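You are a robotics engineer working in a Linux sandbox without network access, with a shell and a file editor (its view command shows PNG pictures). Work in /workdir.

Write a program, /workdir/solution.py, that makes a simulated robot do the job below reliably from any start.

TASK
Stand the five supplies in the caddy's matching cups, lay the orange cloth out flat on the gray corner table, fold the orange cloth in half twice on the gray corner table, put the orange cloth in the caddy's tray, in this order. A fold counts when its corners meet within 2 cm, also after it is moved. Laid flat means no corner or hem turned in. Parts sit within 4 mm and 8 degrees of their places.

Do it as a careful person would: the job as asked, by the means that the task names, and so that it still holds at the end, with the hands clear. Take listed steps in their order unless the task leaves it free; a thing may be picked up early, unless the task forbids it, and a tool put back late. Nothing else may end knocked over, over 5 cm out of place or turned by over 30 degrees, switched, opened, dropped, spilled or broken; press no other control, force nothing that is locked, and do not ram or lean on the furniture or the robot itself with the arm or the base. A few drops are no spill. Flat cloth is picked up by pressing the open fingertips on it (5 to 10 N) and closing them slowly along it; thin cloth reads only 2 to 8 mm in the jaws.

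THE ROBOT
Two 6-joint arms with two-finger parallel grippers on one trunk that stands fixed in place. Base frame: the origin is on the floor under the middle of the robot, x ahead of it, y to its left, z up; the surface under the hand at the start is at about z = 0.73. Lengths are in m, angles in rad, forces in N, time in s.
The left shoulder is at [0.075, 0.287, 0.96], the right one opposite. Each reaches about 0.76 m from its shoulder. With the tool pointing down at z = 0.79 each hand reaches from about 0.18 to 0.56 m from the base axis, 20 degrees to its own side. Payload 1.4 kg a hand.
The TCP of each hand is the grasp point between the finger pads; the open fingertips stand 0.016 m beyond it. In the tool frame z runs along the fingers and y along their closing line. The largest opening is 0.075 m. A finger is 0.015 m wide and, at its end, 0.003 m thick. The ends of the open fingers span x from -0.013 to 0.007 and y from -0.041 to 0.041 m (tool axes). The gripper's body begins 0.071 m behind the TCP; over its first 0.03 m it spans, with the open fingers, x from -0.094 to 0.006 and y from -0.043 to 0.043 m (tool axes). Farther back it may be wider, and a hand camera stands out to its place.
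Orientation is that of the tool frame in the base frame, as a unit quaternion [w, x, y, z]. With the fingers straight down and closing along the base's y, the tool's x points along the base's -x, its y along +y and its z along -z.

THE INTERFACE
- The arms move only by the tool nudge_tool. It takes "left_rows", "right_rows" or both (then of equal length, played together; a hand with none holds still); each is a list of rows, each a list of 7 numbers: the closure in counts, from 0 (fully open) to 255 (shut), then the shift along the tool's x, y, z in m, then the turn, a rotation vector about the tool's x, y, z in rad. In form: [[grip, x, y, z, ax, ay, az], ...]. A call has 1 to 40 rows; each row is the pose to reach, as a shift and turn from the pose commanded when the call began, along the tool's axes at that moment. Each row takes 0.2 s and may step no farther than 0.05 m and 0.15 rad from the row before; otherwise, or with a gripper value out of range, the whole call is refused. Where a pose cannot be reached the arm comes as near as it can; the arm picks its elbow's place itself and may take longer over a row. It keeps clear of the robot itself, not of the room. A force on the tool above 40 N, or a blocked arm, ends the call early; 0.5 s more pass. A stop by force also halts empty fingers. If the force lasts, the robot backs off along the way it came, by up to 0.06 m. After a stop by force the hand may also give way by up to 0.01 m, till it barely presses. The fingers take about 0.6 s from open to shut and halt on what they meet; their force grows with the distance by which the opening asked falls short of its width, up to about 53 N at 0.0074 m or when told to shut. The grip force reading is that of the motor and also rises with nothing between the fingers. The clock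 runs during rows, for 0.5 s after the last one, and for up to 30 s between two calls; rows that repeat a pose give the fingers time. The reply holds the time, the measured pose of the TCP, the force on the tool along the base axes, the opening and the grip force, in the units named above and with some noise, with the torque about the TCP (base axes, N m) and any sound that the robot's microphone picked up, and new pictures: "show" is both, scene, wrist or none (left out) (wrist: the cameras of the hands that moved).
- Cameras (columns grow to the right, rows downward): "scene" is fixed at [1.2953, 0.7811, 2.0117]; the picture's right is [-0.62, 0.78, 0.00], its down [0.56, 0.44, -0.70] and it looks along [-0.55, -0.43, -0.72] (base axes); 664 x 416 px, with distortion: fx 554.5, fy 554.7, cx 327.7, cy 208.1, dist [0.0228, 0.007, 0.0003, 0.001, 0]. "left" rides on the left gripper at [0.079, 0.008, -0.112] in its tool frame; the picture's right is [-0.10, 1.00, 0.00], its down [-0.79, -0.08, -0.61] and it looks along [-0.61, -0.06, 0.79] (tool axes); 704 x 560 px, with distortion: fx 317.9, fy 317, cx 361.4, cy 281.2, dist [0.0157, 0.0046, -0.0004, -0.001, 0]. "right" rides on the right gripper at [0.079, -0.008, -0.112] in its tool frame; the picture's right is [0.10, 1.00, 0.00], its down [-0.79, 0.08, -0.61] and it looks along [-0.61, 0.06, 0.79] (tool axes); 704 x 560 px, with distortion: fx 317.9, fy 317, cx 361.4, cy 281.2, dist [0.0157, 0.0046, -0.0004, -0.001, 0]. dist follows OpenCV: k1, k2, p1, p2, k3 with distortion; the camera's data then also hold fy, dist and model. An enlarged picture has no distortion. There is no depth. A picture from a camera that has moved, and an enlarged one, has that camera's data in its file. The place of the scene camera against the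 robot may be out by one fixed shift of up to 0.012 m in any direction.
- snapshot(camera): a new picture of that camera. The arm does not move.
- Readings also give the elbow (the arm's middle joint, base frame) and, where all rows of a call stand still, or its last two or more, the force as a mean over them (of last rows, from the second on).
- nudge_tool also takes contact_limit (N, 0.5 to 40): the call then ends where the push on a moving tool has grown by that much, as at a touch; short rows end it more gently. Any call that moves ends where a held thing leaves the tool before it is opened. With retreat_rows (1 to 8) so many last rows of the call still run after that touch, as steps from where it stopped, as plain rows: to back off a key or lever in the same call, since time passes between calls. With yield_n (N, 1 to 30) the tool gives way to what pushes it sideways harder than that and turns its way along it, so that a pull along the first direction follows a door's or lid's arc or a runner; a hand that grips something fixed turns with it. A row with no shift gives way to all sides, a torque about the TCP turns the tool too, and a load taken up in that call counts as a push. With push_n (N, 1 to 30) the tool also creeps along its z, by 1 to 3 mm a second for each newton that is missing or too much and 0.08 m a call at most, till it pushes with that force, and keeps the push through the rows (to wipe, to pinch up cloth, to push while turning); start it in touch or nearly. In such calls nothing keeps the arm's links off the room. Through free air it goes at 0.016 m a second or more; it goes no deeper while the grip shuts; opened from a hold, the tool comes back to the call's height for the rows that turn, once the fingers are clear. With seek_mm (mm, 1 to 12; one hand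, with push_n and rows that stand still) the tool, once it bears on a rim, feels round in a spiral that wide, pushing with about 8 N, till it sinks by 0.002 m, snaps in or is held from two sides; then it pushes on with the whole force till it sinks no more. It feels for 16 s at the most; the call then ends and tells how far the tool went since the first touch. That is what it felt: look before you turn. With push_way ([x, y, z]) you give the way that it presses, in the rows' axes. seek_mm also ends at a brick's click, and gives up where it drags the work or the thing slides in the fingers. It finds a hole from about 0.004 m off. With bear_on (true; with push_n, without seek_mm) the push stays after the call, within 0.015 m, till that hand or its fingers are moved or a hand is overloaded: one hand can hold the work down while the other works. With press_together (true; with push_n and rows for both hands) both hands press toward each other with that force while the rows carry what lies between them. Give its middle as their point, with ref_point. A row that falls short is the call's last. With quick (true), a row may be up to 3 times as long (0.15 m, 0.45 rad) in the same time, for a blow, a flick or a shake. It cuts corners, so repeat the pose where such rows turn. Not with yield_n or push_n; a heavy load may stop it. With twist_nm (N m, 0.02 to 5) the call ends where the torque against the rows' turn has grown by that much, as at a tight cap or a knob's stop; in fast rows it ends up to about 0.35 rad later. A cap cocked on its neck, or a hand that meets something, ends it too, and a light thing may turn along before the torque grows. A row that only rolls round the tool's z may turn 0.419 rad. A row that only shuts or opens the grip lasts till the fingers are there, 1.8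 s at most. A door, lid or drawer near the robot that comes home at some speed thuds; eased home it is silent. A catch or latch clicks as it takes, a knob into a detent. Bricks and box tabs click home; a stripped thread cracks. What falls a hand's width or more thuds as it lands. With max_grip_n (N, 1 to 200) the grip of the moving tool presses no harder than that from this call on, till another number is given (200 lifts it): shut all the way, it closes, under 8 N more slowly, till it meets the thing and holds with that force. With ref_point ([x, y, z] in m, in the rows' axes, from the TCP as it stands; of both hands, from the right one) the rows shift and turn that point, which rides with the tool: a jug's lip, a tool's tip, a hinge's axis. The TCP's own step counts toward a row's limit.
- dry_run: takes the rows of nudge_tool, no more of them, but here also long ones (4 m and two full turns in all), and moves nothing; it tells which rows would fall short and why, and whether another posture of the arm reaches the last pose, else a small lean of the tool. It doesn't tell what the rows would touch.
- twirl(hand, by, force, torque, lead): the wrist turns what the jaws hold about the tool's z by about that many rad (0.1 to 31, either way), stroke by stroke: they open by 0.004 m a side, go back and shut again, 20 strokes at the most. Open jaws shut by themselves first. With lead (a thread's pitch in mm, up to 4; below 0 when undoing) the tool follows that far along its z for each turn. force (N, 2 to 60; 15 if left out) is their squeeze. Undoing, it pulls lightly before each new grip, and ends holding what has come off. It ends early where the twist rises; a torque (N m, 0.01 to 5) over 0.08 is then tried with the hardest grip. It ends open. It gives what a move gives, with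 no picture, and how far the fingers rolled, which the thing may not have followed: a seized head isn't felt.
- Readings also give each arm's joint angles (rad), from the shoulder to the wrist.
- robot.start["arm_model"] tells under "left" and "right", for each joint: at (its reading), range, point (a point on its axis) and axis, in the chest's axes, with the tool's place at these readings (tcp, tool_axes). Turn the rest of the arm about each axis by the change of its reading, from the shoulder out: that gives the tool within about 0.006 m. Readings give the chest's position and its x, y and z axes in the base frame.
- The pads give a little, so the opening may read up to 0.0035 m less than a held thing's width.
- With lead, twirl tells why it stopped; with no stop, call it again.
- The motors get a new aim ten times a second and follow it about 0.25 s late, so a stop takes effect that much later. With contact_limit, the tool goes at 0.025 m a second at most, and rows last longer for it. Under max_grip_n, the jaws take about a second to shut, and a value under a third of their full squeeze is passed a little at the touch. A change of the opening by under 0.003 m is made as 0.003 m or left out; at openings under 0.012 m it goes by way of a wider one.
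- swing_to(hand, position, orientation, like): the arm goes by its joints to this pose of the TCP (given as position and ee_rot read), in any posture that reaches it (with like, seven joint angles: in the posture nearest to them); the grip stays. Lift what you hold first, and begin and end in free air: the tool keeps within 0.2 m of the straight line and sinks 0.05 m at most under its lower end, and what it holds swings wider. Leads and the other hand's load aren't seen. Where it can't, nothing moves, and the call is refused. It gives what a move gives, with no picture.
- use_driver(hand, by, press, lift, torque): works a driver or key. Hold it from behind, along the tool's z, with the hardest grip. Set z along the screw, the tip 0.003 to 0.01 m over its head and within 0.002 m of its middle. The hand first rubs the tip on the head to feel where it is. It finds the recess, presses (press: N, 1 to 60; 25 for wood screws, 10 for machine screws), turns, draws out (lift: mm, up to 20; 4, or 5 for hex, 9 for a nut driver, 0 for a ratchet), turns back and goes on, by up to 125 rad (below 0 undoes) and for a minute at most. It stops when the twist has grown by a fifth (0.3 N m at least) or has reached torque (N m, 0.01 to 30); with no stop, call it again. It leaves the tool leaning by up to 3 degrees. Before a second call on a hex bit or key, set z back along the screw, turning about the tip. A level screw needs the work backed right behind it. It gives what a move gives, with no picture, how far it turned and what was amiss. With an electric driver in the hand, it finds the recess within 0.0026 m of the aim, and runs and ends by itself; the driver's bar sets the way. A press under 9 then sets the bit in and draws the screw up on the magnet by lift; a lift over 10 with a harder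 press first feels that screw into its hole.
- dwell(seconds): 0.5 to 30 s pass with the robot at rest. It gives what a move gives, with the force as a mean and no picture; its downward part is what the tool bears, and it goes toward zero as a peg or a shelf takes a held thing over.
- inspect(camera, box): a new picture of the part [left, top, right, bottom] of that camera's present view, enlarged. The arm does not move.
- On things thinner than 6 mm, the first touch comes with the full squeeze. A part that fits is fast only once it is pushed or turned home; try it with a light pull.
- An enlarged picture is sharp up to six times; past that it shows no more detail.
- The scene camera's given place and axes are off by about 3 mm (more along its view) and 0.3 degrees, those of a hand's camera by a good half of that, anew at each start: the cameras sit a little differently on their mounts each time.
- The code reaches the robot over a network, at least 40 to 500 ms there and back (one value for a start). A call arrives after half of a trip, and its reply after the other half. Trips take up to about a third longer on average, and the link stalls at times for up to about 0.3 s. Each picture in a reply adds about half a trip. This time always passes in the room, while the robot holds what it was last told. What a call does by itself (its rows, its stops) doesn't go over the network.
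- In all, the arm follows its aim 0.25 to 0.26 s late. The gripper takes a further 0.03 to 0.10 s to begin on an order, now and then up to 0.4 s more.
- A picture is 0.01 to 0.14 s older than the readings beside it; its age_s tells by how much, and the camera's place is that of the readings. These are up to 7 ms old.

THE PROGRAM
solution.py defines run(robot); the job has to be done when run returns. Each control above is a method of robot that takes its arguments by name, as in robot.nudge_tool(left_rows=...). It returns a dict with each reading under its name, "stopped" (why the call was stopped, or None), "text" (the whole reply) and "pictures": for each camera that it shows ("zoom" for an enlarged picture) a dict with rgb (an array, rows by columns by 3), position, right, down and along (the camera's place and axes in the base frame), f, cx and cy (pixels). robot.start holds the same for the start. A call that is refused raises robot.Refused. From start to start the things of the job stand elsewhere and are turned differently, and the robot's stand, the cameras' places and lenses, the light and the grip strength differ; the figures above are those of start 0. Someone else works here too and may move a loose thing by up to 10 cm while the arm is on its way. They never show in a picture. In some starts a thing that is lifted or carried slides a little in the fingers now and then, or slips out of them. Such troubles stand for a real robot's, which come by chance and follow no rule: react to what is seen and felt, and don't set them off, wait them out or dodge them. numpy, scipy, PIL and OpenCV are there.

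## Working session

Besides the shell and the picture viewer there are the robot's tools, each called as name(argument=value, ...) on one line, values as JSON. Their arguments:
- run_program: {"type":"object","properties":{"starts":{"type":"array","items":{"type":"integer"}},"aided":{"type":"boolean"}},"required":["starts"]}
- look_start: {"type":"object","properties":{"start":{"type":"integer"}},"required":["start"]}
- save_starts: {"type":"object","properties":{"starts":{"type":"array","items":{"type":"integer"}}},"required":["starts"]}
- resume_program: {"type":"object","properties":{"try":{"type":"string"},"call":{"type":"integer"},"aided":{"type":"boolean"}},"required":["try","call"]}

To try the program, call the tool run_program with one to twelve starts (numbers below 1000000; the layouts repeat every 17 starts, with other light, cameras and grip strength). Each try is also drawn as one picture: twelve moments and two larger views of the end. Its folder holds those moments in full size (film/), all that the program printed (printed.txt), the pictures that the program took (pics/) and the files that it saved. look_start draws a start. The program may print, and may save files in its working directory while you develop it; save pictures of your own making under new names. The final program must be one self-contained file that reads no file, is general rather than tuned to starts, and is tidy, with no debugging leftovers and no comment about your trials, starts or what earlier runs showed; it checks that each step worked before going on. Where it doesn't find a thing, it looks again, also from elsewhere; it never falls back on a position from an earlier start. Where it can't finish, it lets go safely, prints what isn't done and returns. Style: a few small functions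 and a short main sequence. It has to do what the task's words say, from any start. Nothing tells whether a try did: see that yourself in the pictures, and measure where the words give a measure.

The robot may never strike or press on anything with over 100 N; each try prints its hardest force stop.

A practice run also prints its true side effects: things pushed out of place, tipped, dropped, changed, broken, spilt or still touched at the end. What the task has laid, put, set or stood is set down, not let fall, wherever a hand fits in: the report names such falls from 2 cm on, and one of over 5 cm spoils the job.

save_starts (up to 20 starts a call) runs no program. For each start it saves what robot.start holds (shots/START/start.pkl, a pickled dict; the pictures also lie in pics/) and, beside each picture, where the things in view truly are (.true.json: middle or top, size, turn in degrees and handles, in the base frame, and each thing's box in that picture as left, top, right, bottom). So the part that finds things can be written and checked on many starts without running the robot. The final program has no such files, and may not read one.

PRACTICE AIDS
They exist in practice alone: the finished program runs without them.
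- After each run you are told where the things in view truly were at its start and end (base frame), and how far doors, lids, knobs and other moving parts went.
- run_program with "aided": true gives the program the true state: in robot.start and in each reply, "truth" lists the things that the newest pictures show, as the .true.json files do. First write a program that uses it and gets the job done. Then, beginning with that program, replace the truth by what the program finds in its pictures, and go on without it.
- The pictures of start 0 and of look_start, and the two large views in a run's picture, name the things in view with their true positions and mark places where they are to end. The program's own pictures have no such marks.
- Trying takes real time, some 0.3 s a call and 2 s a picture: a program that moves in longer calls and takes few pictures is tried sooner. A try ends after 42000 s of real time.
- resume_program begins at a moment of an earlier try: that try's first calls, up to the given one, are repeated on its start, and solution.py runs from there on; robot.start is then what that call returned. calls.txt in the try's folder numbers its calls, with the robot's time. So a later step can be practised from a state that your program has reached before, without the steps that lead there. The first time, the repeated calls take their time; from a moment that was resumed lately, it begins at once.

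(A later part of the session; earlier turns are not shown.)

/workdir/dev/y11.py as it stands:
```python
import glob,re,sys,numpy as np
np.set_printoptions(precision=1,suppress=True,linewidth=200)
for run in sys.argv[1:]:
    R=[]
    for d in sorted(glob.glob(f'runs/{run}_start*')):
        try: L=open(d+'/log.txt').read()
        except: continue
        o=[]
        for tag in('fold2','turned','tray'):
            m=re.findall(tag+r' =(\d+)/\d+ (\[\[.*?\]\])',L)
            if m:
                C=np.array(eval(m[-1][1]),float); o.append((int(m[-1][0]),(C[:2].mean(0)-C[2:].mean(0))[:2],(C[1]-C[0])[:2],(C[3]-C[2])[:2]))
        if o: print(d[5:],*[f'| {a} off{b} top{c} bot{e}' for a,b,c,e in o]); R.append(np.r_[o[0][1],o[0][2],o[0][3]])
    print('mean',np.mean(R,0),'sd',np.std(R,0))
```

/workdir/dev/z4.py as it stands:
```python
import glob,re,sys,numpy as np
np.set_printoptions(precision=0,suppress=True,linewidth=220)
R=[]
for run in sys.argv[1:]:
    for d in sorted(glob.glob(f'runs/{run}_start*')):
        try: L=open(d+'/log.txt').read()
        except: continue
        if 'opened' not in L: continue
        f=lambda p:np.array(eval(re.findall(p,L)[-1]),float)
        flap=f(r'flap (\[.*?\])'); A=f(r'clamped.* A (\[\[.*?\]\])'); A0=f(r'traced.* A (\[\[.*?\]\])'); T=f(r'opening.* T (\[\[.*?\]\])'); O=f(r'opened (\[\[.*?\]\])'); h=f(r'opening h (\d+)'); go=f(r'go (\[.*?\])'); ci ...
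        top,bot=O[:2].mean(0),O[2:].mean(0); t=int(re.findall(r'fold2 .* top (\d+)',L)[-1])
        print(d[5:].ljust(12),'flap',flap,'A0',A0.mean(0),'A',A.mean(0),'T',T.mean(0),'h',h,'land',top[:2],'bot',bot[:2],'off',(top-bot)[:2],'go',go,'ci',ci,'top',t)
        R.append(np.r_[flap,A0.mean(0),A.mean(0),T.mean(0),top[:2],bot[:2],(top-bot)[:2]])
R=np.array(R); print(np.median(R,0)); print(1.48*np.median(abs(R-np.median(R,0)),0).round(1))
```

```bash
cd /workdir; ls; ls runs | tail -15; tail -60 solution.py | head -80; wc -l solution.py dev/prog.py
```

```text
dev
pics
runs
shots
solution.py
src
start0
042_start629
042_start630
042_start631
043_start627
043_start629
043_start632
043_start633
043_start634
043_start635
043_start636
043_start637
043_start638
043_start639
043_start640
043_start641
    if s.arm.side=='left':
        s.rig.look(s.arm); s.rig.look(s.rig.right); C=corners(s.rig,'traced',s.tip,.1); log(' traced tip',mm(s.tip-[0,0,TABLE]),round(s.arm.push),'A',[mm(a-s.tip) for a in near_pair(C,s.tip)])
    else: s.rig.look(s.arm); s.rig.look(s.rig.left)
around(Jaw,'shut',_shut0)
def _clamp(r,s):
    s.rig.look(s.rig.left); C=corners(s.rig,'clamped',s.left.tip,.1); log(' clamped',W(s.rig),'yaw %.0f'%np.degrees(s.yaw),'flap',mm(s.flap[:2]),'span',mm(s.span),'A',[mm((a-s.left.tip)@turn(s.yaw*UP)) for a in near_pair(C,s.left.tip)],alt())
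around(SecondFold,'clamp',after=_clamp); around(SecondFold,'line_up')
_ci=corner_in
def corner_in(view,near,outward):
    r=_ci(view,near,outward); C=truth()
    if C is not None:
        P=near_pair(C,near if r is None else r); t=P[np.argmax(P@outward)]; DBG.setdefault('ci',[]).append(None if r is None else mm((r-t)[:2]))
    return r
def _aim(r,s):
    C=truth(); C=DBG['C'] if C is None else C; tip=s.left.tip; o=np.argsort(C[:,2])
    log('  aim far',mm(s.far[:2]),'go',mm((r-tip)[:2]),'h',mm(tip[2]-TABLE),'T',[mm(t-tip) for t in C[o[2:]]],'ci',DBG.pop('ci',''),W(s.rig),alt())
around(SecondFold,'aim',after=_aim)
def _down(s): s.rig.look(s.rig.right); corners(s.rig,'down',s.far-[.05,.05,0],.11)
around(SecondFold,'let_go',_down,lambda r,s:show(s.rig,'fold2',s.far-[.07,.07,0])); around(SecondFold,'turn_over')
def _open0(s,opening,rows,*a):
    if s.arm.side=='left':
        C=corners(s.rig,'opening',s.tip,.1); o=np.argsort(C[:,2]); DBG['tip']=s.tip; log('  opening h',mm(s.tip[2]-TABLE),'B',[mm((b-s.tip)[:2]) for b in C[o[:2]]],'T',[mm(t-s.tip) for t in C[o[2:]]])
def _open1(r,s,opening,rows,*a):
    s.rig.look(s.arm)
    if s.arm.side=='left': C=corners(s.rig,'opened',s.tip,.1); log('  opened',[mm(C[i]-level(DBG['tip'],TABLE)) for i in(3,0,1,2)])
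around(Jaw,'open',_open0,_open1)
def _carry(r,s,*a): s.rig.look(s.rig.right); show(s.rig,'in',s.jaw.tip); log('  ',W(s.rig)[0],alt())
around(Stowing,'carry',after=_carry)
around(None,'swivel',after=lambda r,rig,p,y:y<1.4 and show(rig,'turned',rig.cloth.middle) is None)
def _tray(r,s):
    o,a=s.rig.caddy; C=show(s.rig,'tray',o+a@TRAY); log(' K',mm((C.mean(0)-o)@a-TRAY))
around(Stowing,'let_go',after=_tray)
for _n in 'lay_flat','fold_once','fold_again','put_in_tray': around(None,_n,after=lambda r,rig,n=_n:log('OK',n))
around(None,'set_free',lambda rig:log('SET FREE',W(rig)))
def skip_supplies(rig):
    for s in rig.supplies: s.done=True
def resumed(robot):
    import base64
    d=pickle.loads(base64.b64decode(STATE)); r=robot.start; DBG['r']=r; robot.start=dict(r,arm_model=d['arm_model']); robot.start.pop('pictures',None)
    rig=Rig(robot); rig.state[:]=d['state']; rig.cov=d['cov']; skip_supplies(rig)
    for a in rig.arms: a.opening=a.width
    return rig
_run=run
def run(robot):
    try: _run(robot)
    except TimeUp: print('time up')

_he=hem_ends
def hem_ends(view,ends,out):
    r=_he(view,ends,out)
    if r is None: log('  no hem ends',view.arm.side)
    elif view.arm.width<.01: log('  pinched',view.arm.side[0],mm(norm((r-fingertip(view.pose))[:,:2])),m1((fingertip(view.pose)-DBG['mid'])@unit(r[1]-r[0])))
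    return r
around(None,'hem_middle',after=lambda r,*a:DBG.update(mid=r))
def _laid(s):
    s.rig.look(s.rig.left); C=corners(s.rig,'laid',s.end+[.07,0,0],.2); log(' held',[mm((C[i]-C[j])[:2]) for i,j in((1,2),(0,3))])
around(FirstFold,'let_go',_laid)
around(None,'gap_before',after=lambda r,*a:log('  gap',mm(r)))
DBG['cap']=900
stand_supplies=skip_supplies
  1910 solution.py
  1718 dev/prog.py
  3628 total
```

run_program(starts=[640,629,635,638,642,643], aided=true)

```text
start 640: the program ran to its end; ended at 406 s after 263 calls; force stops 0; side effects: none; picture: runs/044_start640/film.png
truly, at the start (base frame, m): green caddy middle [0.324, -0.187, 0.742], turned -94.0 degrees; alcohol bottle middle [0.369, -0.512, 0.783], turned -86.0 degrees; glue stick middle [0.241, -0.617, 0.743], turned 4.0 degrees; grease jar middle [0.341, -0.571, 0.756], turned -36.0 degrees; needle tube middle [0.292, -0.477, 0.773], turned -86.0 degrees; oil bottle middle [0.428, -0.473, 0.765], turned 171.0 degrees; orange cloth middle [0.436, 0.296, 0.731], its own corners [[0.289, 0.461, 0.731], [0.272, 0.16, 0.731], [0.575, 0.137, 0.731], [0.591, 0.439, 0.733]], 100% lying open; gray corner table top [0.42, -0.191, 0.73], turned -90.0 degrees; caddy's tray top [0.289, -0.185, 0.734], turned -94.0 degrees; supplies board middle [0.292, -0.477, 0.736], turned -86.0 degrees; teal t-shirt middle [0.493, -0.696, 0.772], its own corners (two of the hem, then the upper outer ends) [[0.398, -0.706, 0.732], [0.515, -0.683, 0.731], [0.399, -0.77, 0.74], [0.417, -0.633, 0.733]], the middle of its top edge [0.577, -0.749, 0.74], 11% lying open
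truly, at the end (base frame, m): green caddy middle [0.324, -0.187, 0.742], turned -94.0 degrees; alcohol bottle middle [0.369, -0.512, 0.783], turned -86.0 degrees; glue stick middle [0.241, -0.617, 0.743], turned 4.0 degrees; grease jar middle [0.341, -0.571, 0.756], turned -36.0 degrees; needle tube middle [0.292, -0.477, 0.773], turned -86.0 degrees; oil bottle middle [0.428, -0.473, 0.765], turned 171.0 degrees; orange cloth middle [0.285, -0.188, 0.739], its own corners [[0.206, -0.118, 0.737], [0.217, -0.12, 0.735], [0.215, -0.116, 0.736], [0.217, -0.118, 0.738]], 28% lying open; gray corner table top [0.42, -0.191, 0.73], turned -90.0 degrees; caddy's tray top [0.289, -0.185, 0.734], turned -94.0 degrees; supplies board middle [0.292, -0.477, 0.736], turned -86.0 degrees; teal t-shirt middle [0.493, -0.696, 0.772], its own corners (two of the hem, then the upper outer ends) [[0.398, -0.706, 0.732], [0.515, -0.683, 0.731], [0.399, -0.77, 0.74], [0.417, -0.633, 0.733]], the middle of its top edge [0.577, -0.749, 0.74], 11% lying open
Done.

start 629: the program ran to its end; ended at 380 s after 257 calls; force stops 0; side effects: none; picture: runs/044_start629/film.png
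truly, at the start (base frame, m): green caddy middle [0.383, -0.144, 0.742], turned -97.0 degrees; alcohol bottle middle [0.412, -0.538, 0.748], turned -1.0 degrees; glue stick middle [0.354, -0.466, 0.778], turned -104.0 degrees; grease jar middle [0.279, -0.436, 0.758], turned -84.0 degrees; needle tube middle [0.349, -0.388, 0.773], turned -84.0 degrees; oil bottle middle [0.42, -0.341, 0.771], turned -84.0 degrees; orange cloth middle [0.554, 0.382, 0.731], its own corners [[0.41, 0.551, 0.731], [0.387, 0.249, 0.731], [0.689, 0.22, 0.731], [0.709, 0.519, 0.714]], 100% lying open; gray corner table top [0.456, -0.085, 0.73], turned -90.0 degrees; caddy's tray top [0.348, -0.14, 0.734], turned -97.0 degrees; supplies board middle [0.349, -0.388, 0.736], turned -84.0 degrees; teal t-shirt middle [0.529, -0.59, 0.772], its own corners (two of the hem, then the upper outer ends) [[0.434, -0.6, 0.732], [0.55, -0.577, 0.731], [0.434, -0.664, 0.74], [0.452, -0.527, 0.733]], the middle of its top edge [0.613, -0.642, 0.74], 11% lying open
truly, at the end (base frame, m): green caddy middle [0.383, -0.144, 0.742], turned -97.0 degrees; alcohol bottle middle [0.412, -0.538, 0.748], turned -1.0 degrees; glue stick middle [0.354, -0.466, 0.778], turned -104.0 degrees; grease jar middle [0.279, -0.436, 0.758], turned -84.0 degrees; needle tube middle [0.349, -0.388, 0.773], turned -84.0 degrees; oil bottle middle [0.42, -0.341, 0.771], turned -84.0 degrees; orange cloth middle [0.344, -0.138, 0.738], its own corners [[0.275, -0.055, 0.737], [0.291, -0.055, 0.735], [0.291, -0.053, 0.736], [0.289, -0.055, 0.737]], 28% lying open; gray corner table top [0.456, -0.085, 0.73], turned -90.0 degrees; caddy's tray top [0.348, -0.14, 0.734], turned -97.0 degrees; supplies board middle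 [0.349, -0.388, 0.736], turned -84.0 degrees; teal t-shirt middle [0.529, -0.59, 0.772], its own corners (two of the hem, then the upper outer ends) [[0.434, -0.6, 0.732], [0.55, -0.577, 0.731], [0.434, -0.664, 0.74], [0.452, -0.527, 0.733]], the middle of its top edge [0.613, -0.642, 0.74], 11% lying open
Done.

start 635: the program ran to its end; ended at 383 s after 253 calls; force stops 0; side effects: none; picture: runs/044_start635/film.png
truly, at the start (base frame, m): green caddy middle [0.414, -0.076, 0.742], turned -111.0 degrees; alcohol bottle middle [0.546, -0.496, 0.748], turned 86.0 degrees; glue stick middle [0.226, -0.506, 0.772], turned -94.0 degrees; grease jar middle [0.313, -0.508, 0.757], turned 144.0 degrees; needle tube middle [0.361, -0.42, 0.773], turned -90.0 degrees; oil bottle middle [0.436, -0.38, 0.771], turned -90.0 degrees; orange cloth middle [0.576, 0.319, 0.731], its own corners [[0.451, 0.501, 0.731], [0.396, 0.204, 0.731], [0.694, 0.144, 0.731], [0.748, 0.441, 0.733]], 100% lying open; gray corner table top [0.491, -0.12, 0.73], turned -90.0 degrees; caddy's tray top [0.381, -0.064, 0.734], turned -111.0 degrees; supplies board middle [0.361, -0.42, 0.736], turned -90.0 degrees; teal t-shirt middle [0.564, -0.625, 0.772], its own corners (two of the hem, then the upper outer ends) [[0.469, -0.635, 0.732], [0.586, -0.613, 0.731], [0.47, -0.7, 0.74], [0.488, -0.562, 0.733]], the middle of its top edge [0.648, -0.678, 0.74], 11% lying open
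truly, at the end (base frame, m): green caddy middle [0.414, -0.076, 0.742], turned -111.0 degrees; alcohol bottle middle [0.546, -0.496, 0.748], turned 86.0 degrees; glue stick middle [0.226, -0.506, 0.772], turned -94.0 degrees; grease jar middle [0.313, -0.508, 0.757], turned 144.0 degrees; needle tube middle [0.361, -0.42, 0.773], turned -90.0 degrees; oil bottle middle [0.436, -0.38, 0.771], turned -90.0 degrees; orange cloth middle [0.379, -0.063, 0.739], its own corners [[0.336, 0.033, 0.738], [0.336, 0.028, 0.735], [0.336, 0.029, 0.737], [0.348, 0.028, 0.738]], 27% lying open; gray corner table top [0.491, -0.12, 0.73], turned -90.0 degrees; caddy's tray top [0.381, -0.064, 0.734], turned -111.0 degrees; supplies board middle [0.361, -0.42, 0.736], turned -90.0 degrees; teal t-shirt middle [0.564, -0.625, 0.772], its own corners (two of the hem, then the upper outer ends) [[0.469, -0.635, 0.732], [0.586, -0.613, 0.731], [0.47, -0.7, 0.74], [0.488, -0.562, 0.733]], the middle of its top edge [0.648, -0.678, 0.74], 11% lying open
Done.

start 638: the program ran to its end; ended at 435 s after 261 calls; force stops 0; side effects: none; picture: runs/044_start638/film.png
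truly, at the start (base frame, m): green caddy middle [0.37, -0.129, 0.742], turned -68.0 degrees; alcohol bottle middle [0.528, -0.44, 0.748], turned -96.0 degrees; glue stick middle [0.202, -0.548, 0.772], turned -51.0 degrees; grease jar middle [0.289, -0.539, 0.756], turned -14.0 degrees; needle tube middle [0.337, -0.444, 0.773], turned -87.0 degrees; oil bottle middle [0.419, -0.56, 0.765], turned -41.0 degrees; orange cloth middle [0.549, 0.335, 0.73], its own corners [[0.386, 0.485, 0.731], [0.4, 0.183, 0.731], [0.704, 0.192, 0.731], [0.672, 0.476, 0.689]], 100% lying open; gray corner table top [0.456, -0.156, 0.73], turned -90.0 degrees; caddy's tray top [0.337, -0.143, 0.734], turned -68.0 degrees; supplies board middle [0.337, -0.444, 0.736], turned -87.0 degrees; teal t-shirt middle [0.529, -0.661, 0.772], its own corners (two of the hem, then the upper outer ends) [[0.434, -0.671, 0.732], [0.55, -0.648, 0.731], [0.434, -0.735, 0.74], [0.452, -0.597, 0.733]], the middle of its top edge [0.613, -0.713, 0.74], 11% lying open
truly, at the end (base frame, m): green caddy middle [0.37, -0.129, 0.742], turned -68.0 degrees; alcohol bottle middle [0.528, -0.44, 0.748], turned -96.0 degrees; glue stick middle [0.202, -0.548, 0.772], turned -51.0 degrees; grease jar middle [0.289, -0.539, 0.756], turned -14.0 degrees; needle tube middle [0.337, -0.444, 0.773], turned -87.0 degrees; oil bottle middle [0.419, -0.56, 0.765], turned -41.0 degrees; orange cloth middle [0.338, -0.138, 0.739], its own corners [[0.239, -0.109, 0.735], [0.249, -0.09, 0.735], [0.247, -0.087, 0.737], [0.254, -0.093, 0.738]], 28% lying open; gray corner table top [0.456, -0.156, 0.73], turned -90.0 degrees; caddy's tray top [0.337, -0.143, 0.734], turned -68.0 degrees; supplies board middle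 [0.337, -0.444, 0.736], turned -87.0 degrees; teal t-shirt middle [0.529, -0.661, 0.772], its own corners (two of the hem, then the upper outer ends) [[0.434, -0.671, 0.732], [0.55, -0.648, 0.731], [0.434, -0.735, 0.74], [0.452, -0.597, 0.733]], the middle of its top edge [0.613, -0.713, 0.74], 11% lying open
Done.

start 642: the program ran to its end; ended at 390 s after 258 calls; force stops 0; side effects: none; picture: runs/044_start642/film.png
truly, at the start (base frame, m): green caddy middle [0.367, -0.285, 0.742], turned -89.0 degrees; alcohol bottle middle [0.394, -0.625, 0.777], turned 161.0 degrees; glue stick middle [0.289, -0.628, 0.772], turned 164.0 degrees; grease jar middle [0.463, -0.501, 0.758], turned -62.0 degrees; needle tube middle [0.348, -0.511, 0.773], turned -95.0 degrees; oil bottle middle [0.492, -0.6, 0.74], turned 85.0 degrees; orange cloth middle [0.539, 0.247, 0.731], its own corners [[0.405, 0.424, 0.731], [0.364, 0.125, 0.731], [0.664, 0.077, 0.731], [0.705, 0.376, 0.723]], 100% lying open; gray corner table top [0.456, -0.226, 0.73], turned -90.0 degrees; caddy's tray top [0.332, -0.285, 0.734], turned -89.0 degrees; supplies board middle [0.348, -0.511, 0.736], turned -95.0 degrees; teal t-shirt middle [0.529, -0.731, 0.772], its own corners (two of the hem, then the upper outer ends) [[0.434, -0.741, 0.732], [0.55, -0.719, 0.731], [0.434, -0.806, 0.74], [0.452, -0.668, 0.733]], the middle of its top edge [0.613, -0.784, 0.74], 11% lying open
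truly, at the end (base frame, m): green caddy middle [0.367, -0.285, 0.742], turned -89.0 degrees; alcohol bottle middle [0.394, -0.625, 0.777], turned 161.0 degrees; glue stick middle [0.289, -0.628, 0.772], turned 164.0 degrees; grease jar middle [0.463, -0.501, 0.758], turned -62.0 degrees; needle tube middle [0.348, -0.511, 0.773], turned -95.0 degrees; oil bottle middle [0.492, -0.6, 0.74], turned 85.0 degrees; orange cloth middle [0.334, -0.282, 0.739], its own corners [[0.265, -0.205, 0.736], [0.273, -0.201, 0.735], [0.273, -0.201, 0.737], [0.281, -0.2, 0.738]], 27% lying open; gray corner table top [0.456, -0.226, 0.73], turned -90.0 degrees; caddy's tray top [0.332, -0.285, 0.734], turned -89.0 degrees; supplies board middle [0.348, -0.511, 0.736], turned -95.0 degrees
Done.

start 643: the program ran to its end; ended at 424 s after 259 calls; force stops 1, the hardest at 40 N; side effects: none; picture: runs/044_start643/film.png
truly, at the start (base frame, m): green caddy middle [0.348, -0.216, 0.742], turned -102.0 degrees; alcohol bottle middle [0.397, -0.555, 0.783], turned 135.0 degrees; glue stick middle [0.427, -0.509, 0.772], turned 154.0 degrees; grease jar middle [0.197, -0.587, 0.756], turned -108.0 degrees; needle tube middle [0.29, -0.491, 0.773], turned -90.0 degrees; oil bottle middle [0.288, -0.569, 0.771], turned -17.0 degrees; orange cloth middle [0.537, 0.281, 0.73], its own corners [[0.375, 0.432, 0.731], [0.387, 0.13, 0.731], [0.69, 0.136, 0.731], [0.66, 0.419, 0.685]], 100% lying open; gray corner table top [0.42, -0.191, 0.73], turned -90.0 degrees; caddy's tray top [0.313, -0.209, 0.734], turned -102.0 degrees; supplies board middle [0.29, -0.491, 0.736], turned -90.0 degrees; teal t-shirt middle [0.493, -0.696, 0.772], its own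 corners (two of the hem, then the upper outer ends) [[0.398, -0.706, 0.732], [0.515, -0.683, 0.731], [0.399, -0.77, 0.74], [0.417, -0.633, 0.733]], the middle of its top edge [0.577, -0.749, 0.74], 11% lying open
truly, at the end (base frame, m): green caddy middle [0.348, -0.216, 0.742], turned -102.0 degrees; alcohol bottle middle [0.397, -0.555, 0.783], turned 135.0 degrees; glue stick middle [0.427, -0.509, 0.772], turned 154.0 degrees; grease jar middle [0.197, -0.587, 0.756], turned -108.0 degrees; needle tube middle [0.29, -0.491, 0.773], turned -90.0 degrees; oil bottle middle [0.288, -0.569, 0.771], turned -17.0 degrees; orange cloth middle [0.301, -0.204, 0.739], its own corners [[0.234, -0.125, 0.737], [0.233, -0.131, 0.735], [0.233, -0.129, 0.736], [0.249, -0.122, 0.737]], 27% lying open; gray corner table top [0.42, -0.191, 0.73], turned -90.0 degrees; caddy's tray top [0.313, -0.209, 0.734], turned -102.0 degrees; supplies board middle [0.29, -0.491, 0.736], turned -90.0 degrees; teal t-shirt middle [0.493, -0.696, 0.772], its own corners (two of the hem, then the upper outer ends) [[0.398, -0.706, 0.732], [0.515, -0.683, 0.731], [0.399, -0.77, 0.74], [0.417, -0.633, 0.733]], the middle of its top edge [0.577, -0.749, 0.74], 11% lying open
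Done.
```

```bash
cd /workdir; python dev/y11.py 044; python dev/z4.py 044 2>&1 | tail -20; grep -n -i "stop" runs/044_start643/trace.txt | head
```

```text
044_start629 | 13 off[-4.5  1.5] top[-8. 11.] bot[3. 0.] | 17 off[-6.5 -3.5] top[-18.  -1.] bot[1. 2.] | 16 off[-9.  -1.5] top[-14.   0.] bot[0. 3.]
044_start635 | 13 off[ 4.5 -4.5] top[-5. 13.] bot[2. 0.] | 16 off[3.5 2. ] top[-17.  -1.] bot[0. 3.] | 12 off[6. 2.] top[-12.   5.] bot[0. 1.]
044_start638 | 13 off[ 2.5 -3.5] top[-5. 12.] bot[4. 1.] | 15 off[ 1.  -0.5] top[-15.   1.] bot[1. 4.] | 23 off[ -1.5 -12.5] top[-15. -16.] bot[-2.  3.]
044_start640 | 11 off[3.5 0.5] top[-3. 11.] bot[4. 2.] | 14 off[-3.5  2.5] top[-14.   1.] bot[1. 4.] | 11 off[-4.5  0. ] top[-11.   0.] bot[-2.  4.]
044_start642 | 15 off[ 7.  -7.5] top[-3. 11.] bot[3. 2.] | 12 off[2.5 3.5] top[-12.   0.] bot[-1.  3.] | 16 off[ 0.  -1.5] top[-16.  -5.] bot[0. 0.]
044_start643 | 22 off[ 10.5 -13. ] top[-3. 11.] bot[2. 1.] | 22 off[15.5  4.5] top[-13.   1.] bot[0. 2.] | 18 off[8.5 6.5] top[-15.  -3.] bot[0. 2.]
mean [ 3.9 -4.4 -4.5 11.5  3.   1. ] sd [4.6 4.9 1.8 0.8 0.8 0.8]
044_start629 flap [32. 21.] A0 [-22.  24.  20.] A [-18.  20.  22.] T [ 4. 20. 21.] h 23.0 land [22. 32.] bot [26. 31.] off [-4.  2.] go [ 0. -4.] ci [3,2] top 27
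044_start635 flap [34. 22.] A0 [-23.  28.  13.] A [-16.  26.  18.] T [10. 26. 22.] h 25.0 land [36. 26.] bot [32. 31.] off [ 4. -4.] go [-1.  0.] ci [-2,2] top 31
044_start638 flap [33. 25.] A0 [-20.  32.  14.] A [-14.  28.  18.] T [13. 28. 21.] h 24.0 land [32. 33.] bot [30. 36.] off [ 2. -4.] go [-1.  0.] ci [-1,1] top 29
044_start640 flap [33. 19.] A0 [-21.  27.  11.] A [-14.  27.  13.] T [10. 26. 18.] h 24.0 land [34. 32.] bot [30. 31.] off [4. 0.] go [-1. -2.] ci [-2,-3] top 27
044_start642 flap [33. 20.] A0 [-29.  22.  18.] A [-22.  22.  20.] T [ 6. 22. 22.] h 24.0 land [34. 23.] bot [28. 30.] off [ 7. -7.] go [ 1. -4.] ci [2,1] top 31
044_start643 flap [31. 22.] A0 [-17.  38.  11.] A [-6. 36. 16.] T [15. 38. 18.] h 27.0 land [46. 38.] bot [36. 50.] off [ 10. -13.] go [-1.  3.] ci [-8,-14] top 28
[ 33.  22. -22.  28.  14. -15.  26.  18.  10.  26.  21.  34.  32.  30.  31.   4.  -4.]
[1. 1. 2. 6. 4. 3. 5. 3. 5. 5. 2. 3. 5. 3. 1. 3. 6.]
154:154 296.9 {'right_rows': 3} | r [0.464 0.199 0.767] q[0.76 1.47 0.47 0.5  1.16 1.12] w0.0224 F[-0.9, -0.5, 0.0] ['stops so far: 1, the hardest at 40 N', 'stopped in row 3 (right hand): the force on the tool passed its limit at 40 N (the readings are from after the stop); the commanded pose is now the measured one']
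155:155 297.8 {'show': 'wrist', 'right_rows': 1} | r [0.46  0.195 0.755] q[0.76 1.5  0.45 0.53 1.16 1.12] w0.0221 F[7.1, 5.9, 0.2] ['stops so far: 1, the hardest at 40 N']
156:156 299.8 {'right_rows': 6} | r [0.46  0.172 0.795] q[0.73 1.24 0.82 0.41 1.16 1.09] w0.0224 F[7.6, 5.8, -1.5] ['stops so far: 1, the hardest at 40 N']
157:157 301.3 {'right_rows': 3} | r [0.458 0.17  0.894] q[0.73 1.13 0.64 0.7  1.16 1.09] w0.0224 F[2.4, 2.7, -0.8] ['stops so far: 1, the hardest at 40 N']
158:158 302.3 {'show': 'wrist', 'left_rows': 1} | l [0.43  0.294 0.772] q[-0.08  0.73  1.69  0.84  1.18 -1.62] w0.0025 F[0.1, 0.0, 0.1] ['stops so far: 1, the hardest at 40 N']
159:159 303.6 {'left_rows': 2} | l [0.441 0.295 0.773] q[-0.08  0.76  1.64  0.87  1.18 -1.62] w0.0025 F[-2.6, -1.7, 1.3] ['stops so far: 1, the hardest at 40 N']
160:160 304.5 {'show': 'wrist', 'left_rows': 1} | l [0.442 0.295 0.773] q[-0.08  0.76  1.64  0.87  1.18 -1.62] w0.0025 F[-3.6, -2.1, 1.0] ['stops so far: 1, the hardest at 40 N']
161:161 306.8 {'left_rows': 6} | l [0.468 0.297 0.778] q[-0.08  0.84  1.45  0.98  1.18 -1.62] w0.0605 F[-6.5, -1.7, 0.8] ['stops so far: 1, the hardest at 40 N']
162:162 307.7 {'show': 'wrist', 'left_rows': 1} | l [0.468 0.296 0.778] q[-0.08  0.85  1.45  0.97  1.18 -1.62] w0.0605 F[-3.1, -0.7, 0.0] ['stops so far: 1, the hardest at 40 N']
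163:163 310.1 {'left_rows': 6} | l [0.466 0.296 0.866] q[-0.08  0.74  1.27  1.29  1.18 -1.62] w0.0605 F[-0.5, -0.2, -1.3] ['stops so far: 1, the hardest at 40 N']
```

```bash
cd /workdir; sed -n 125,170p runs/044_start643/trace.txt | cut -c1-190; cat runs/044_start643/log.txt | tail -50 | cut -c1-260
```

```text
125 253.9 {'left_rows': 1} | l [0.378 0.23  0.778] q[-0.1   0.65  2.9  -1.33  0.77 -1.52] w0.065 F[1.1, 1.6, 3.7] 
126 254.9 {'left_rows': 1} | l [0.379 0.232 0.779] q[-0.11  0.65  2.9  -1.33  0.77 -1.52] w0.065 F[-0.2, -1.0, -0.3] 
127 256.4 {'left_rows': 4} | l [0.381 0.233 0.769] q[-0.11  0.74  2.89 -1.42  0.77 -1.52] w0.065 F[-0.2, 1.6, 2.9] 
128 258.0 {'left_rows': 4} | l [0.381 0.233 0.769] q[-0.11  0.75  2.89 -1.44  0.77 -1.52] w0.0647 F[-1.3, -1.8, -0.7] 
129 259.5 {'left_rows': 4} | l [0.382 0.233 0.769] q[-0.11  0.75  2.88 -1.44  0.77 -1.52] w0.065 F[0.0, 0.1, 1.7] 
130 260.6 {'left_rows': 1} | l [0.38  0.233 0.775] q[-0.11  0.68  2.9  -1.37  0.77 -1.52] w0.065 F[0.8, -0.1, 0.6] 
131 261.5 {'left_rows': 1} | l [0.38  0.233 0.776] q[-0.11  0.68  2.9  -1.37  0.77 -1.52] w0.065 F[0.3, 0.9, -3.0] 
132 263.8 {'left_rows': 8} | l [0.422 0.235 0.778] q[-0.1   0.64  2.73 -1.16  0.77 -1.52] w0.065 F[-1.4, -0.1, -3.0] 
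133 264.7 {'show': 'wrist', 'left_rows': 1} | l [0.422 0.236 0.778] q[-0.1   0.64  2.73 -1.16  0.77 -1.52] w0.065 F[-0.2, 0.0, -0.6] 
134 266.3 {'left_rows': 4} | l [0.425 0.264 0.778] q[-0.03  0.57  2.78 -1.18  1.11 -1.46] w0.065 F[1.8, 0.7, -2.4] 
135 267.2 {'show': 'wrist', 'left_rows': 1} | l [0.425 0.264 0.778] q[-0.03  0.58  2.78 -1.18  1.11 -1.46] w0.065 F[-0.1, 0.2, -1.4] 
136 269.1 {'left_rows': 5} | l [0.422 0.291 0.779] q[-0.07  0.54  2.79 -1.12  1.19 -1.49] w0.065 F[1.7, -0.8, -2.2] 
137 270.0 {'left_rows': 1} | l [0.42  0.295 0.778] q[-0.08  0.54  2.8  -1.13  1.21 -1.5 ] w0.065 F[2.0, -1.1, 0.0] 
138 270.9 {'show': 'wrist', 'left_rows': 1} | l [0.42  0.295 0.778] q[-0.08  0.54  2.8  -1.13  1.21 -1.5 ] w0.065 F[1.4, -0.4, -1.5] 
139 272.0 {'show': 'wrist', 'right_rows': 1} | r [0.418 0.192 0.795] q[ 0.94  0.93  1.64 -0.44  1.21 -1.67] w0.0025 F[1.0, 0.7, -1.3] 
140 274.1 {'left_rows': 5} | l [0.407 0.296 0.774] q[-0.08  0.57  2.85 -1.21  1.21 -1.5 ] w0.016 F[1.4, 0.8, 2.3] 
141 276.1 {'max_grip_n': 25, 'left_rows': 1} | l [0.407 0.297 0.775] q[-0.08  0.58  2.85 -1.23  1.22 -1.5 ] w0.0028 F[-0.9, -1.8, 0.1] 
142 277.2 {'max_grip_n': 200, 'left_rows': 2} | l [0.406 0.298 0.774] q[-0.08  0.58  2.85 -1.23  1.22 -1.5 ] w0.0025 F[0.4, -0.5, 0.4] 
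143 278.1 {'show': 'wrist', 'left_rows': 1} | l [0.406 0.298 0.774] q[-0.08  0.58  2.85 -1.23  1.22 -1.5 ] w0.0025 F[0.1, -0.5, -0.4] 
144 283.1 {'right_rows': 19, 'left_rows': 19} | l [0.303 0.301 0.849] q[-0.16  0.03  2.33  0.79  1.17 -1.71] w0.0025 F[-3.5, -0.1, 0.2] | r [0.314 0.189 0.858] q[ 1.04  0.64  1.91 -0.63  1.2
145 284.0 {'show': 'wrist', 'left_rows': 1} | l [0.303 0.301 0.849] q[-0.16  0.03  2.33  0.79  1.17 -1.71] w0.0025 F[-2.1, 0.3, 0.2] 
146 287.1 {'right_rows': 11, 'left_rows': 11} | l [0.392 0.295 0.796] q[-0.09  0.54  1.9   0.8   1.18 -1.62] w0.0025 F[-2.8, -0.9, 0.7] | r [0.41  0.207 0.794] q[0.83 1.13 1.11 0.06 1.14 0.9
147 288.0 {'show': 'wrist', 'left_rows': 1} | l [0.392 0.295 0.796] q[-0.09  0.54  1.9   0.8   1.18 -1.62] w0.0025 F[-2.9, 0.5, 0.7] 
148 289.9 {'right_rows': 5, 'left_rows': 5} | l [0.416 0.296 0.772] q[-0.08  0.67  1.8   0.78  1.18 -1.62] w0.0025 F[-2.7, -1.4, 0.8] | r [0.435 0.209 0.775] q[0.8  1.31 0.77 0.33 1.16 1.12]
149 290.8 {'right_rows': 1} | r [0.437 0.207 0.775] q[0.8  1.31 0.77 0.33 1.17 1.12] w0.0025 F[-8.3, -4.1, 2.1] 
150 291.7 {'show': 'wrist', 'left_rows': 1} | l [0.417 0.294 0.771] q[-0.08  0.67  1.8   0.77  1.18 -1.62] w0.0025 F[-2.5, -0.5, 0.2] 
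151 293.2 {'right_rows': 3, 'left_rows': 3} | l [0.438 0.295 0.769] q[-0.08  0.73  1.7   0.8   1.17 -1.62] w0.0025 F[-2.3, -1.8, -1.1] | r [0.463 0.212 0.791] q[0.78 1.41 0.52 0.45 1.17 1.11
152 294.2 {'right_rows': 1, 'left_rows': 1} | l [0.435 0.293 0.77 ] q[-0.08  0.73  1.7   0.82  1.17 -1.62] w0.0025 F[-3.3, -2.8, 0.6] | r [0.456 0.206 0.77 ] q[0.78 1.45 0.5  0.49 1.17 1.1 ]
153 295.1 {'show': 'wrist', 'right_rows': 1} | r [0.456 0.203 0.769] q[0.77 1.45 0.5  0.5  1.17 1.1 ] w0.0025 F[-5.9, -1.8, 2.2] 
154 296.9 {'right_rows': 3} | r [0.464 0.199 0.767] q[0.76 1.47 0.47 0.5  1.16 1.12] w0.0224 F[-0.9, -0.5, 0.0] ['stops so far: 1, the hardest at 40 N', 'stopped in row 3 (right hand): the f
155 297.8 {'show': 'wrist', 'right_rows': 1} | r [0.46  0.195 0.755] q[0.76 1.5  0.45 0.53 1.16 1.12] w0.0221 F[7.1, 5.9, 0.2] ['stops so far: 1, the hardest at 40 N']
156 299.8 {'right_rows': 6} | r [0.46  0.172 0.795] q[0.73 1.24 0.82 0.41 1.16 1.09] w0.0224 F[7.6, 5.8, -1.5] ['stops so far: 1, the hardest at 40 N']
157 301.3 {'right_rows': 3} | r [0.458 0.17  0.894] q[0.73 1.13 0.64 0.7  1.16 1.09] w0.0224 F[2.4, 2.7, -0.8] ['stops so far: 1, the hardest at 40 N']
158 302.3 {'show': 'wrist', 'left_rows': 1} | l [0.43  0.294 0.772] q[-0.08  0.73  1.69  0.84  1.18 -1.62] w0.0025 F[0.1, 0.0, 0.1] ['stops so far: 1, the hardest at 40 N']
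159 303.6 {'left_rows': 2} | l [0.441 0.295 0.773] q[-0.08  0.76  1.64  0.87  1.18 -1.62] w0.0025 F[-2.6, -1.7, 1.3] ['stops so far: 1, the hardest at 40 N']
160 304.5 {'show': 'wrist', 'left_rows': 1} | l [0.442 0.295 0.773] q[-0.08  0.76  1.64  0.87  1.18 -1.62] w0.0025 F[-3.6, -2.1, 1.0] ['stops so far: 1, the hardest at 40 N']
161 306.8 {'left_rows': 6} | l [0.468 0.297 0.778] q[-0.08  0.84  1.45  0.98  1.18 -1.62] w0.0605 F[-6.5, -1.7, 0.8] ['stops so far: 1, the hardest at 40 N']
162 307.7 {'show': 'wrist', 'left_rows': 1} | l [0.468 0.296 0.778] q[-0.08  0.85  1.45  0.97  1.18 -1.62] w0.0605 F[-3.1, -0.7, 0.0] ['stops so far: 1, the hardest at 40 N']
163 310.1 {'left_rows': 6} | l [0.466 0.296 0.866] q[-0.08  0.74  1.27  1.29  1.18 -1.62] w0.0605 F[-0.5, -0.2, -1.3] ['stops so far: 1, the hardest at 40 N']
164 314.5 {'left_rows': 18, 'right_rows': 18} | l [0.283 0.419 1.023] q[-0.48  0.09  1.56  1.44  1.55 -0.45] w0.0605 F[-0.8, 0.4, -0.3] | r [ 0.286 -0.419  1.016] q[-0.4   0.05  1.62  1.4   
165 317.7 {'left_rows': 9} | l [0.417 0.447 0.989] q[-0.44  0.43  1.25  1.33  1.28 -1.28] w0.0 F[-2.7, -1.9, -1.5] ['stops so far: 1, the hardest at 40 N']
166 318.7 {'show': 'wrist', 'left_rows': 1} | l [0.418 0.447 0.989] q[-0.44  0.43  1.25  1.33  1.28 -1.28] w0.0 F[-3.2, -1.5, -1.8] ['stops so far: 1, the hardest at 40 N']
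167 322.1 {'left_rows': 12} | l [0.435 0.282 0.777] q[ 0.06  0.74  1.66  0.69  1.53 -0.43] w0.03 F[-2.2, 0.5, 1.9] ['stops so far: 1, the hardest at 40 N']
168 323.2 {'left_rows': 2} | l [0.432 0.285 0.756] q[ 0.05  0.78  1.68  0.64  1.55 -0.41] w0.03 F[-1.1, -0.2, 2.1] ['stops so far: 1, the hardest at 40 N']
169 324.5 {'left_rows': 3} | l [0.432 0.285 0.752] q[ 0.05  0.79  1.68  0.62  1.55 -0.41] w0.03 F[-2.8, 0.2, 6.0] ['stops so far: 1, the hardest at 40 N']
170 326.0 {'push_n': 5, 'push_way': [-0.0, -0.0, 1.0], 'left_rows': 4} | l [0.432 0.285 0.751] q[ 0.05  0.79  1.68  0.62  1.56 -0.41] w0.03 F[-1.2, -0.7, 6.7] ['stops so far: 1, the hardest 
59 see [320,304] a89 [534,268] 0 [0] 
81 see [318,306] a90 [412,214] -10 [0] 
81 OK lay_flat
104   pinched r [134,131] -0.1
119   pinched l [139,136] 2.0
119  took [2.2,2.2] [300,300]
129  laid [2.2,2.2] r4 r4 l4
130  held [[0,3],[4,4]]
149 see [157,305] a44 [458,227] 0 [1] [[0,3],[4,3]]
149 OK fold_once
177 see [307,159] a45 [386,123] -10 [1] [[-3,1],[-3,6]]
200 see [312,163] a46 [539,291] -6 [1] [[-2,0],[-3,5]]
228   gap 28
244  scoop 2.5 tip [0,-17,24] moved [[2,-47],[-5,3],[-5,4],[1,-48]] 
272  traced tip [410,293,10] 1 A [[-13,34,17],[-21,42,5]]
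278  clamped [2.5,2.5] yaw 6 flap [31,22] span [-3,-97,23] A [[-5,30,17],[-7,42,14]] l6 l6
284   aim far [468,327] go [138,-6] h 102 T [[11,46,19],[13,34,19]] ci [[-10,-9],[-12,-11],[-10,-9],[-14,-14],[-6,-7],[-3,-9],[-8,-8],[0,-6],[-7,-13],[-9,-13],[-6,-16],[-4,-17]] [2.5,2.5] 
288   aim far [466,329] go [50,1] h 50 T [[15,33,18],[13,45,19]] ci [[-6,-15]] [2.5,2.5] 
292   aim far [465,329] go [24,2] h 25 T [[16,33,18],[14,45,19]] ci [[-7,-15]] [2.5,2.5] 
302   aim far [465,330] go [11,4] h 26 T [[16,31,17],[14,43,18]] ci [[-7,-14]] [22.4,2.5] 
304   aim far [464,330] go [-1,3] h 27 T [[16,32,18],[14,44,19]] ci [[-8,-14]] [22.4,2.5] 
304   opening h 27 B [[35,50],[37,51]] T [[16,32,18],[14,44,19]]
308   opened [[48,32,2],[45,43,6],[35,50,1],[37,51,2]]
314 fold2 =22/22 [[7,-12,2],[4,-1,6],[-6,6,1],[-4,7,2]] top 28
319 see [151,177] a25 [408,237] 4 [2] =22/22
319 OK fold_again
341 see [166,146] a23 [363,290] -15 [2] =22/22
341 turned =22/22 [[14,2,2],[1,3,4],[-8,-3,1],[-8,-1,2]] top 27
371   gap 24
387  scoop 3.1 tip [-2,-14,25] moved [[12,-31],[13,-31],[13,-31],[12,-31]] 
405 in =18/18 [[12,4,6],[-4,1,7],[-5,-4,5],[-5,-2,6]] top 40
405    3.1 r6 r11
413 tray =18/18 [[12,5,7],[-3,2,7],[-4,-4,5],[-4,-2,6]] top 30
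413  K [-79,-85,6]
421 OK put_in_tray
```

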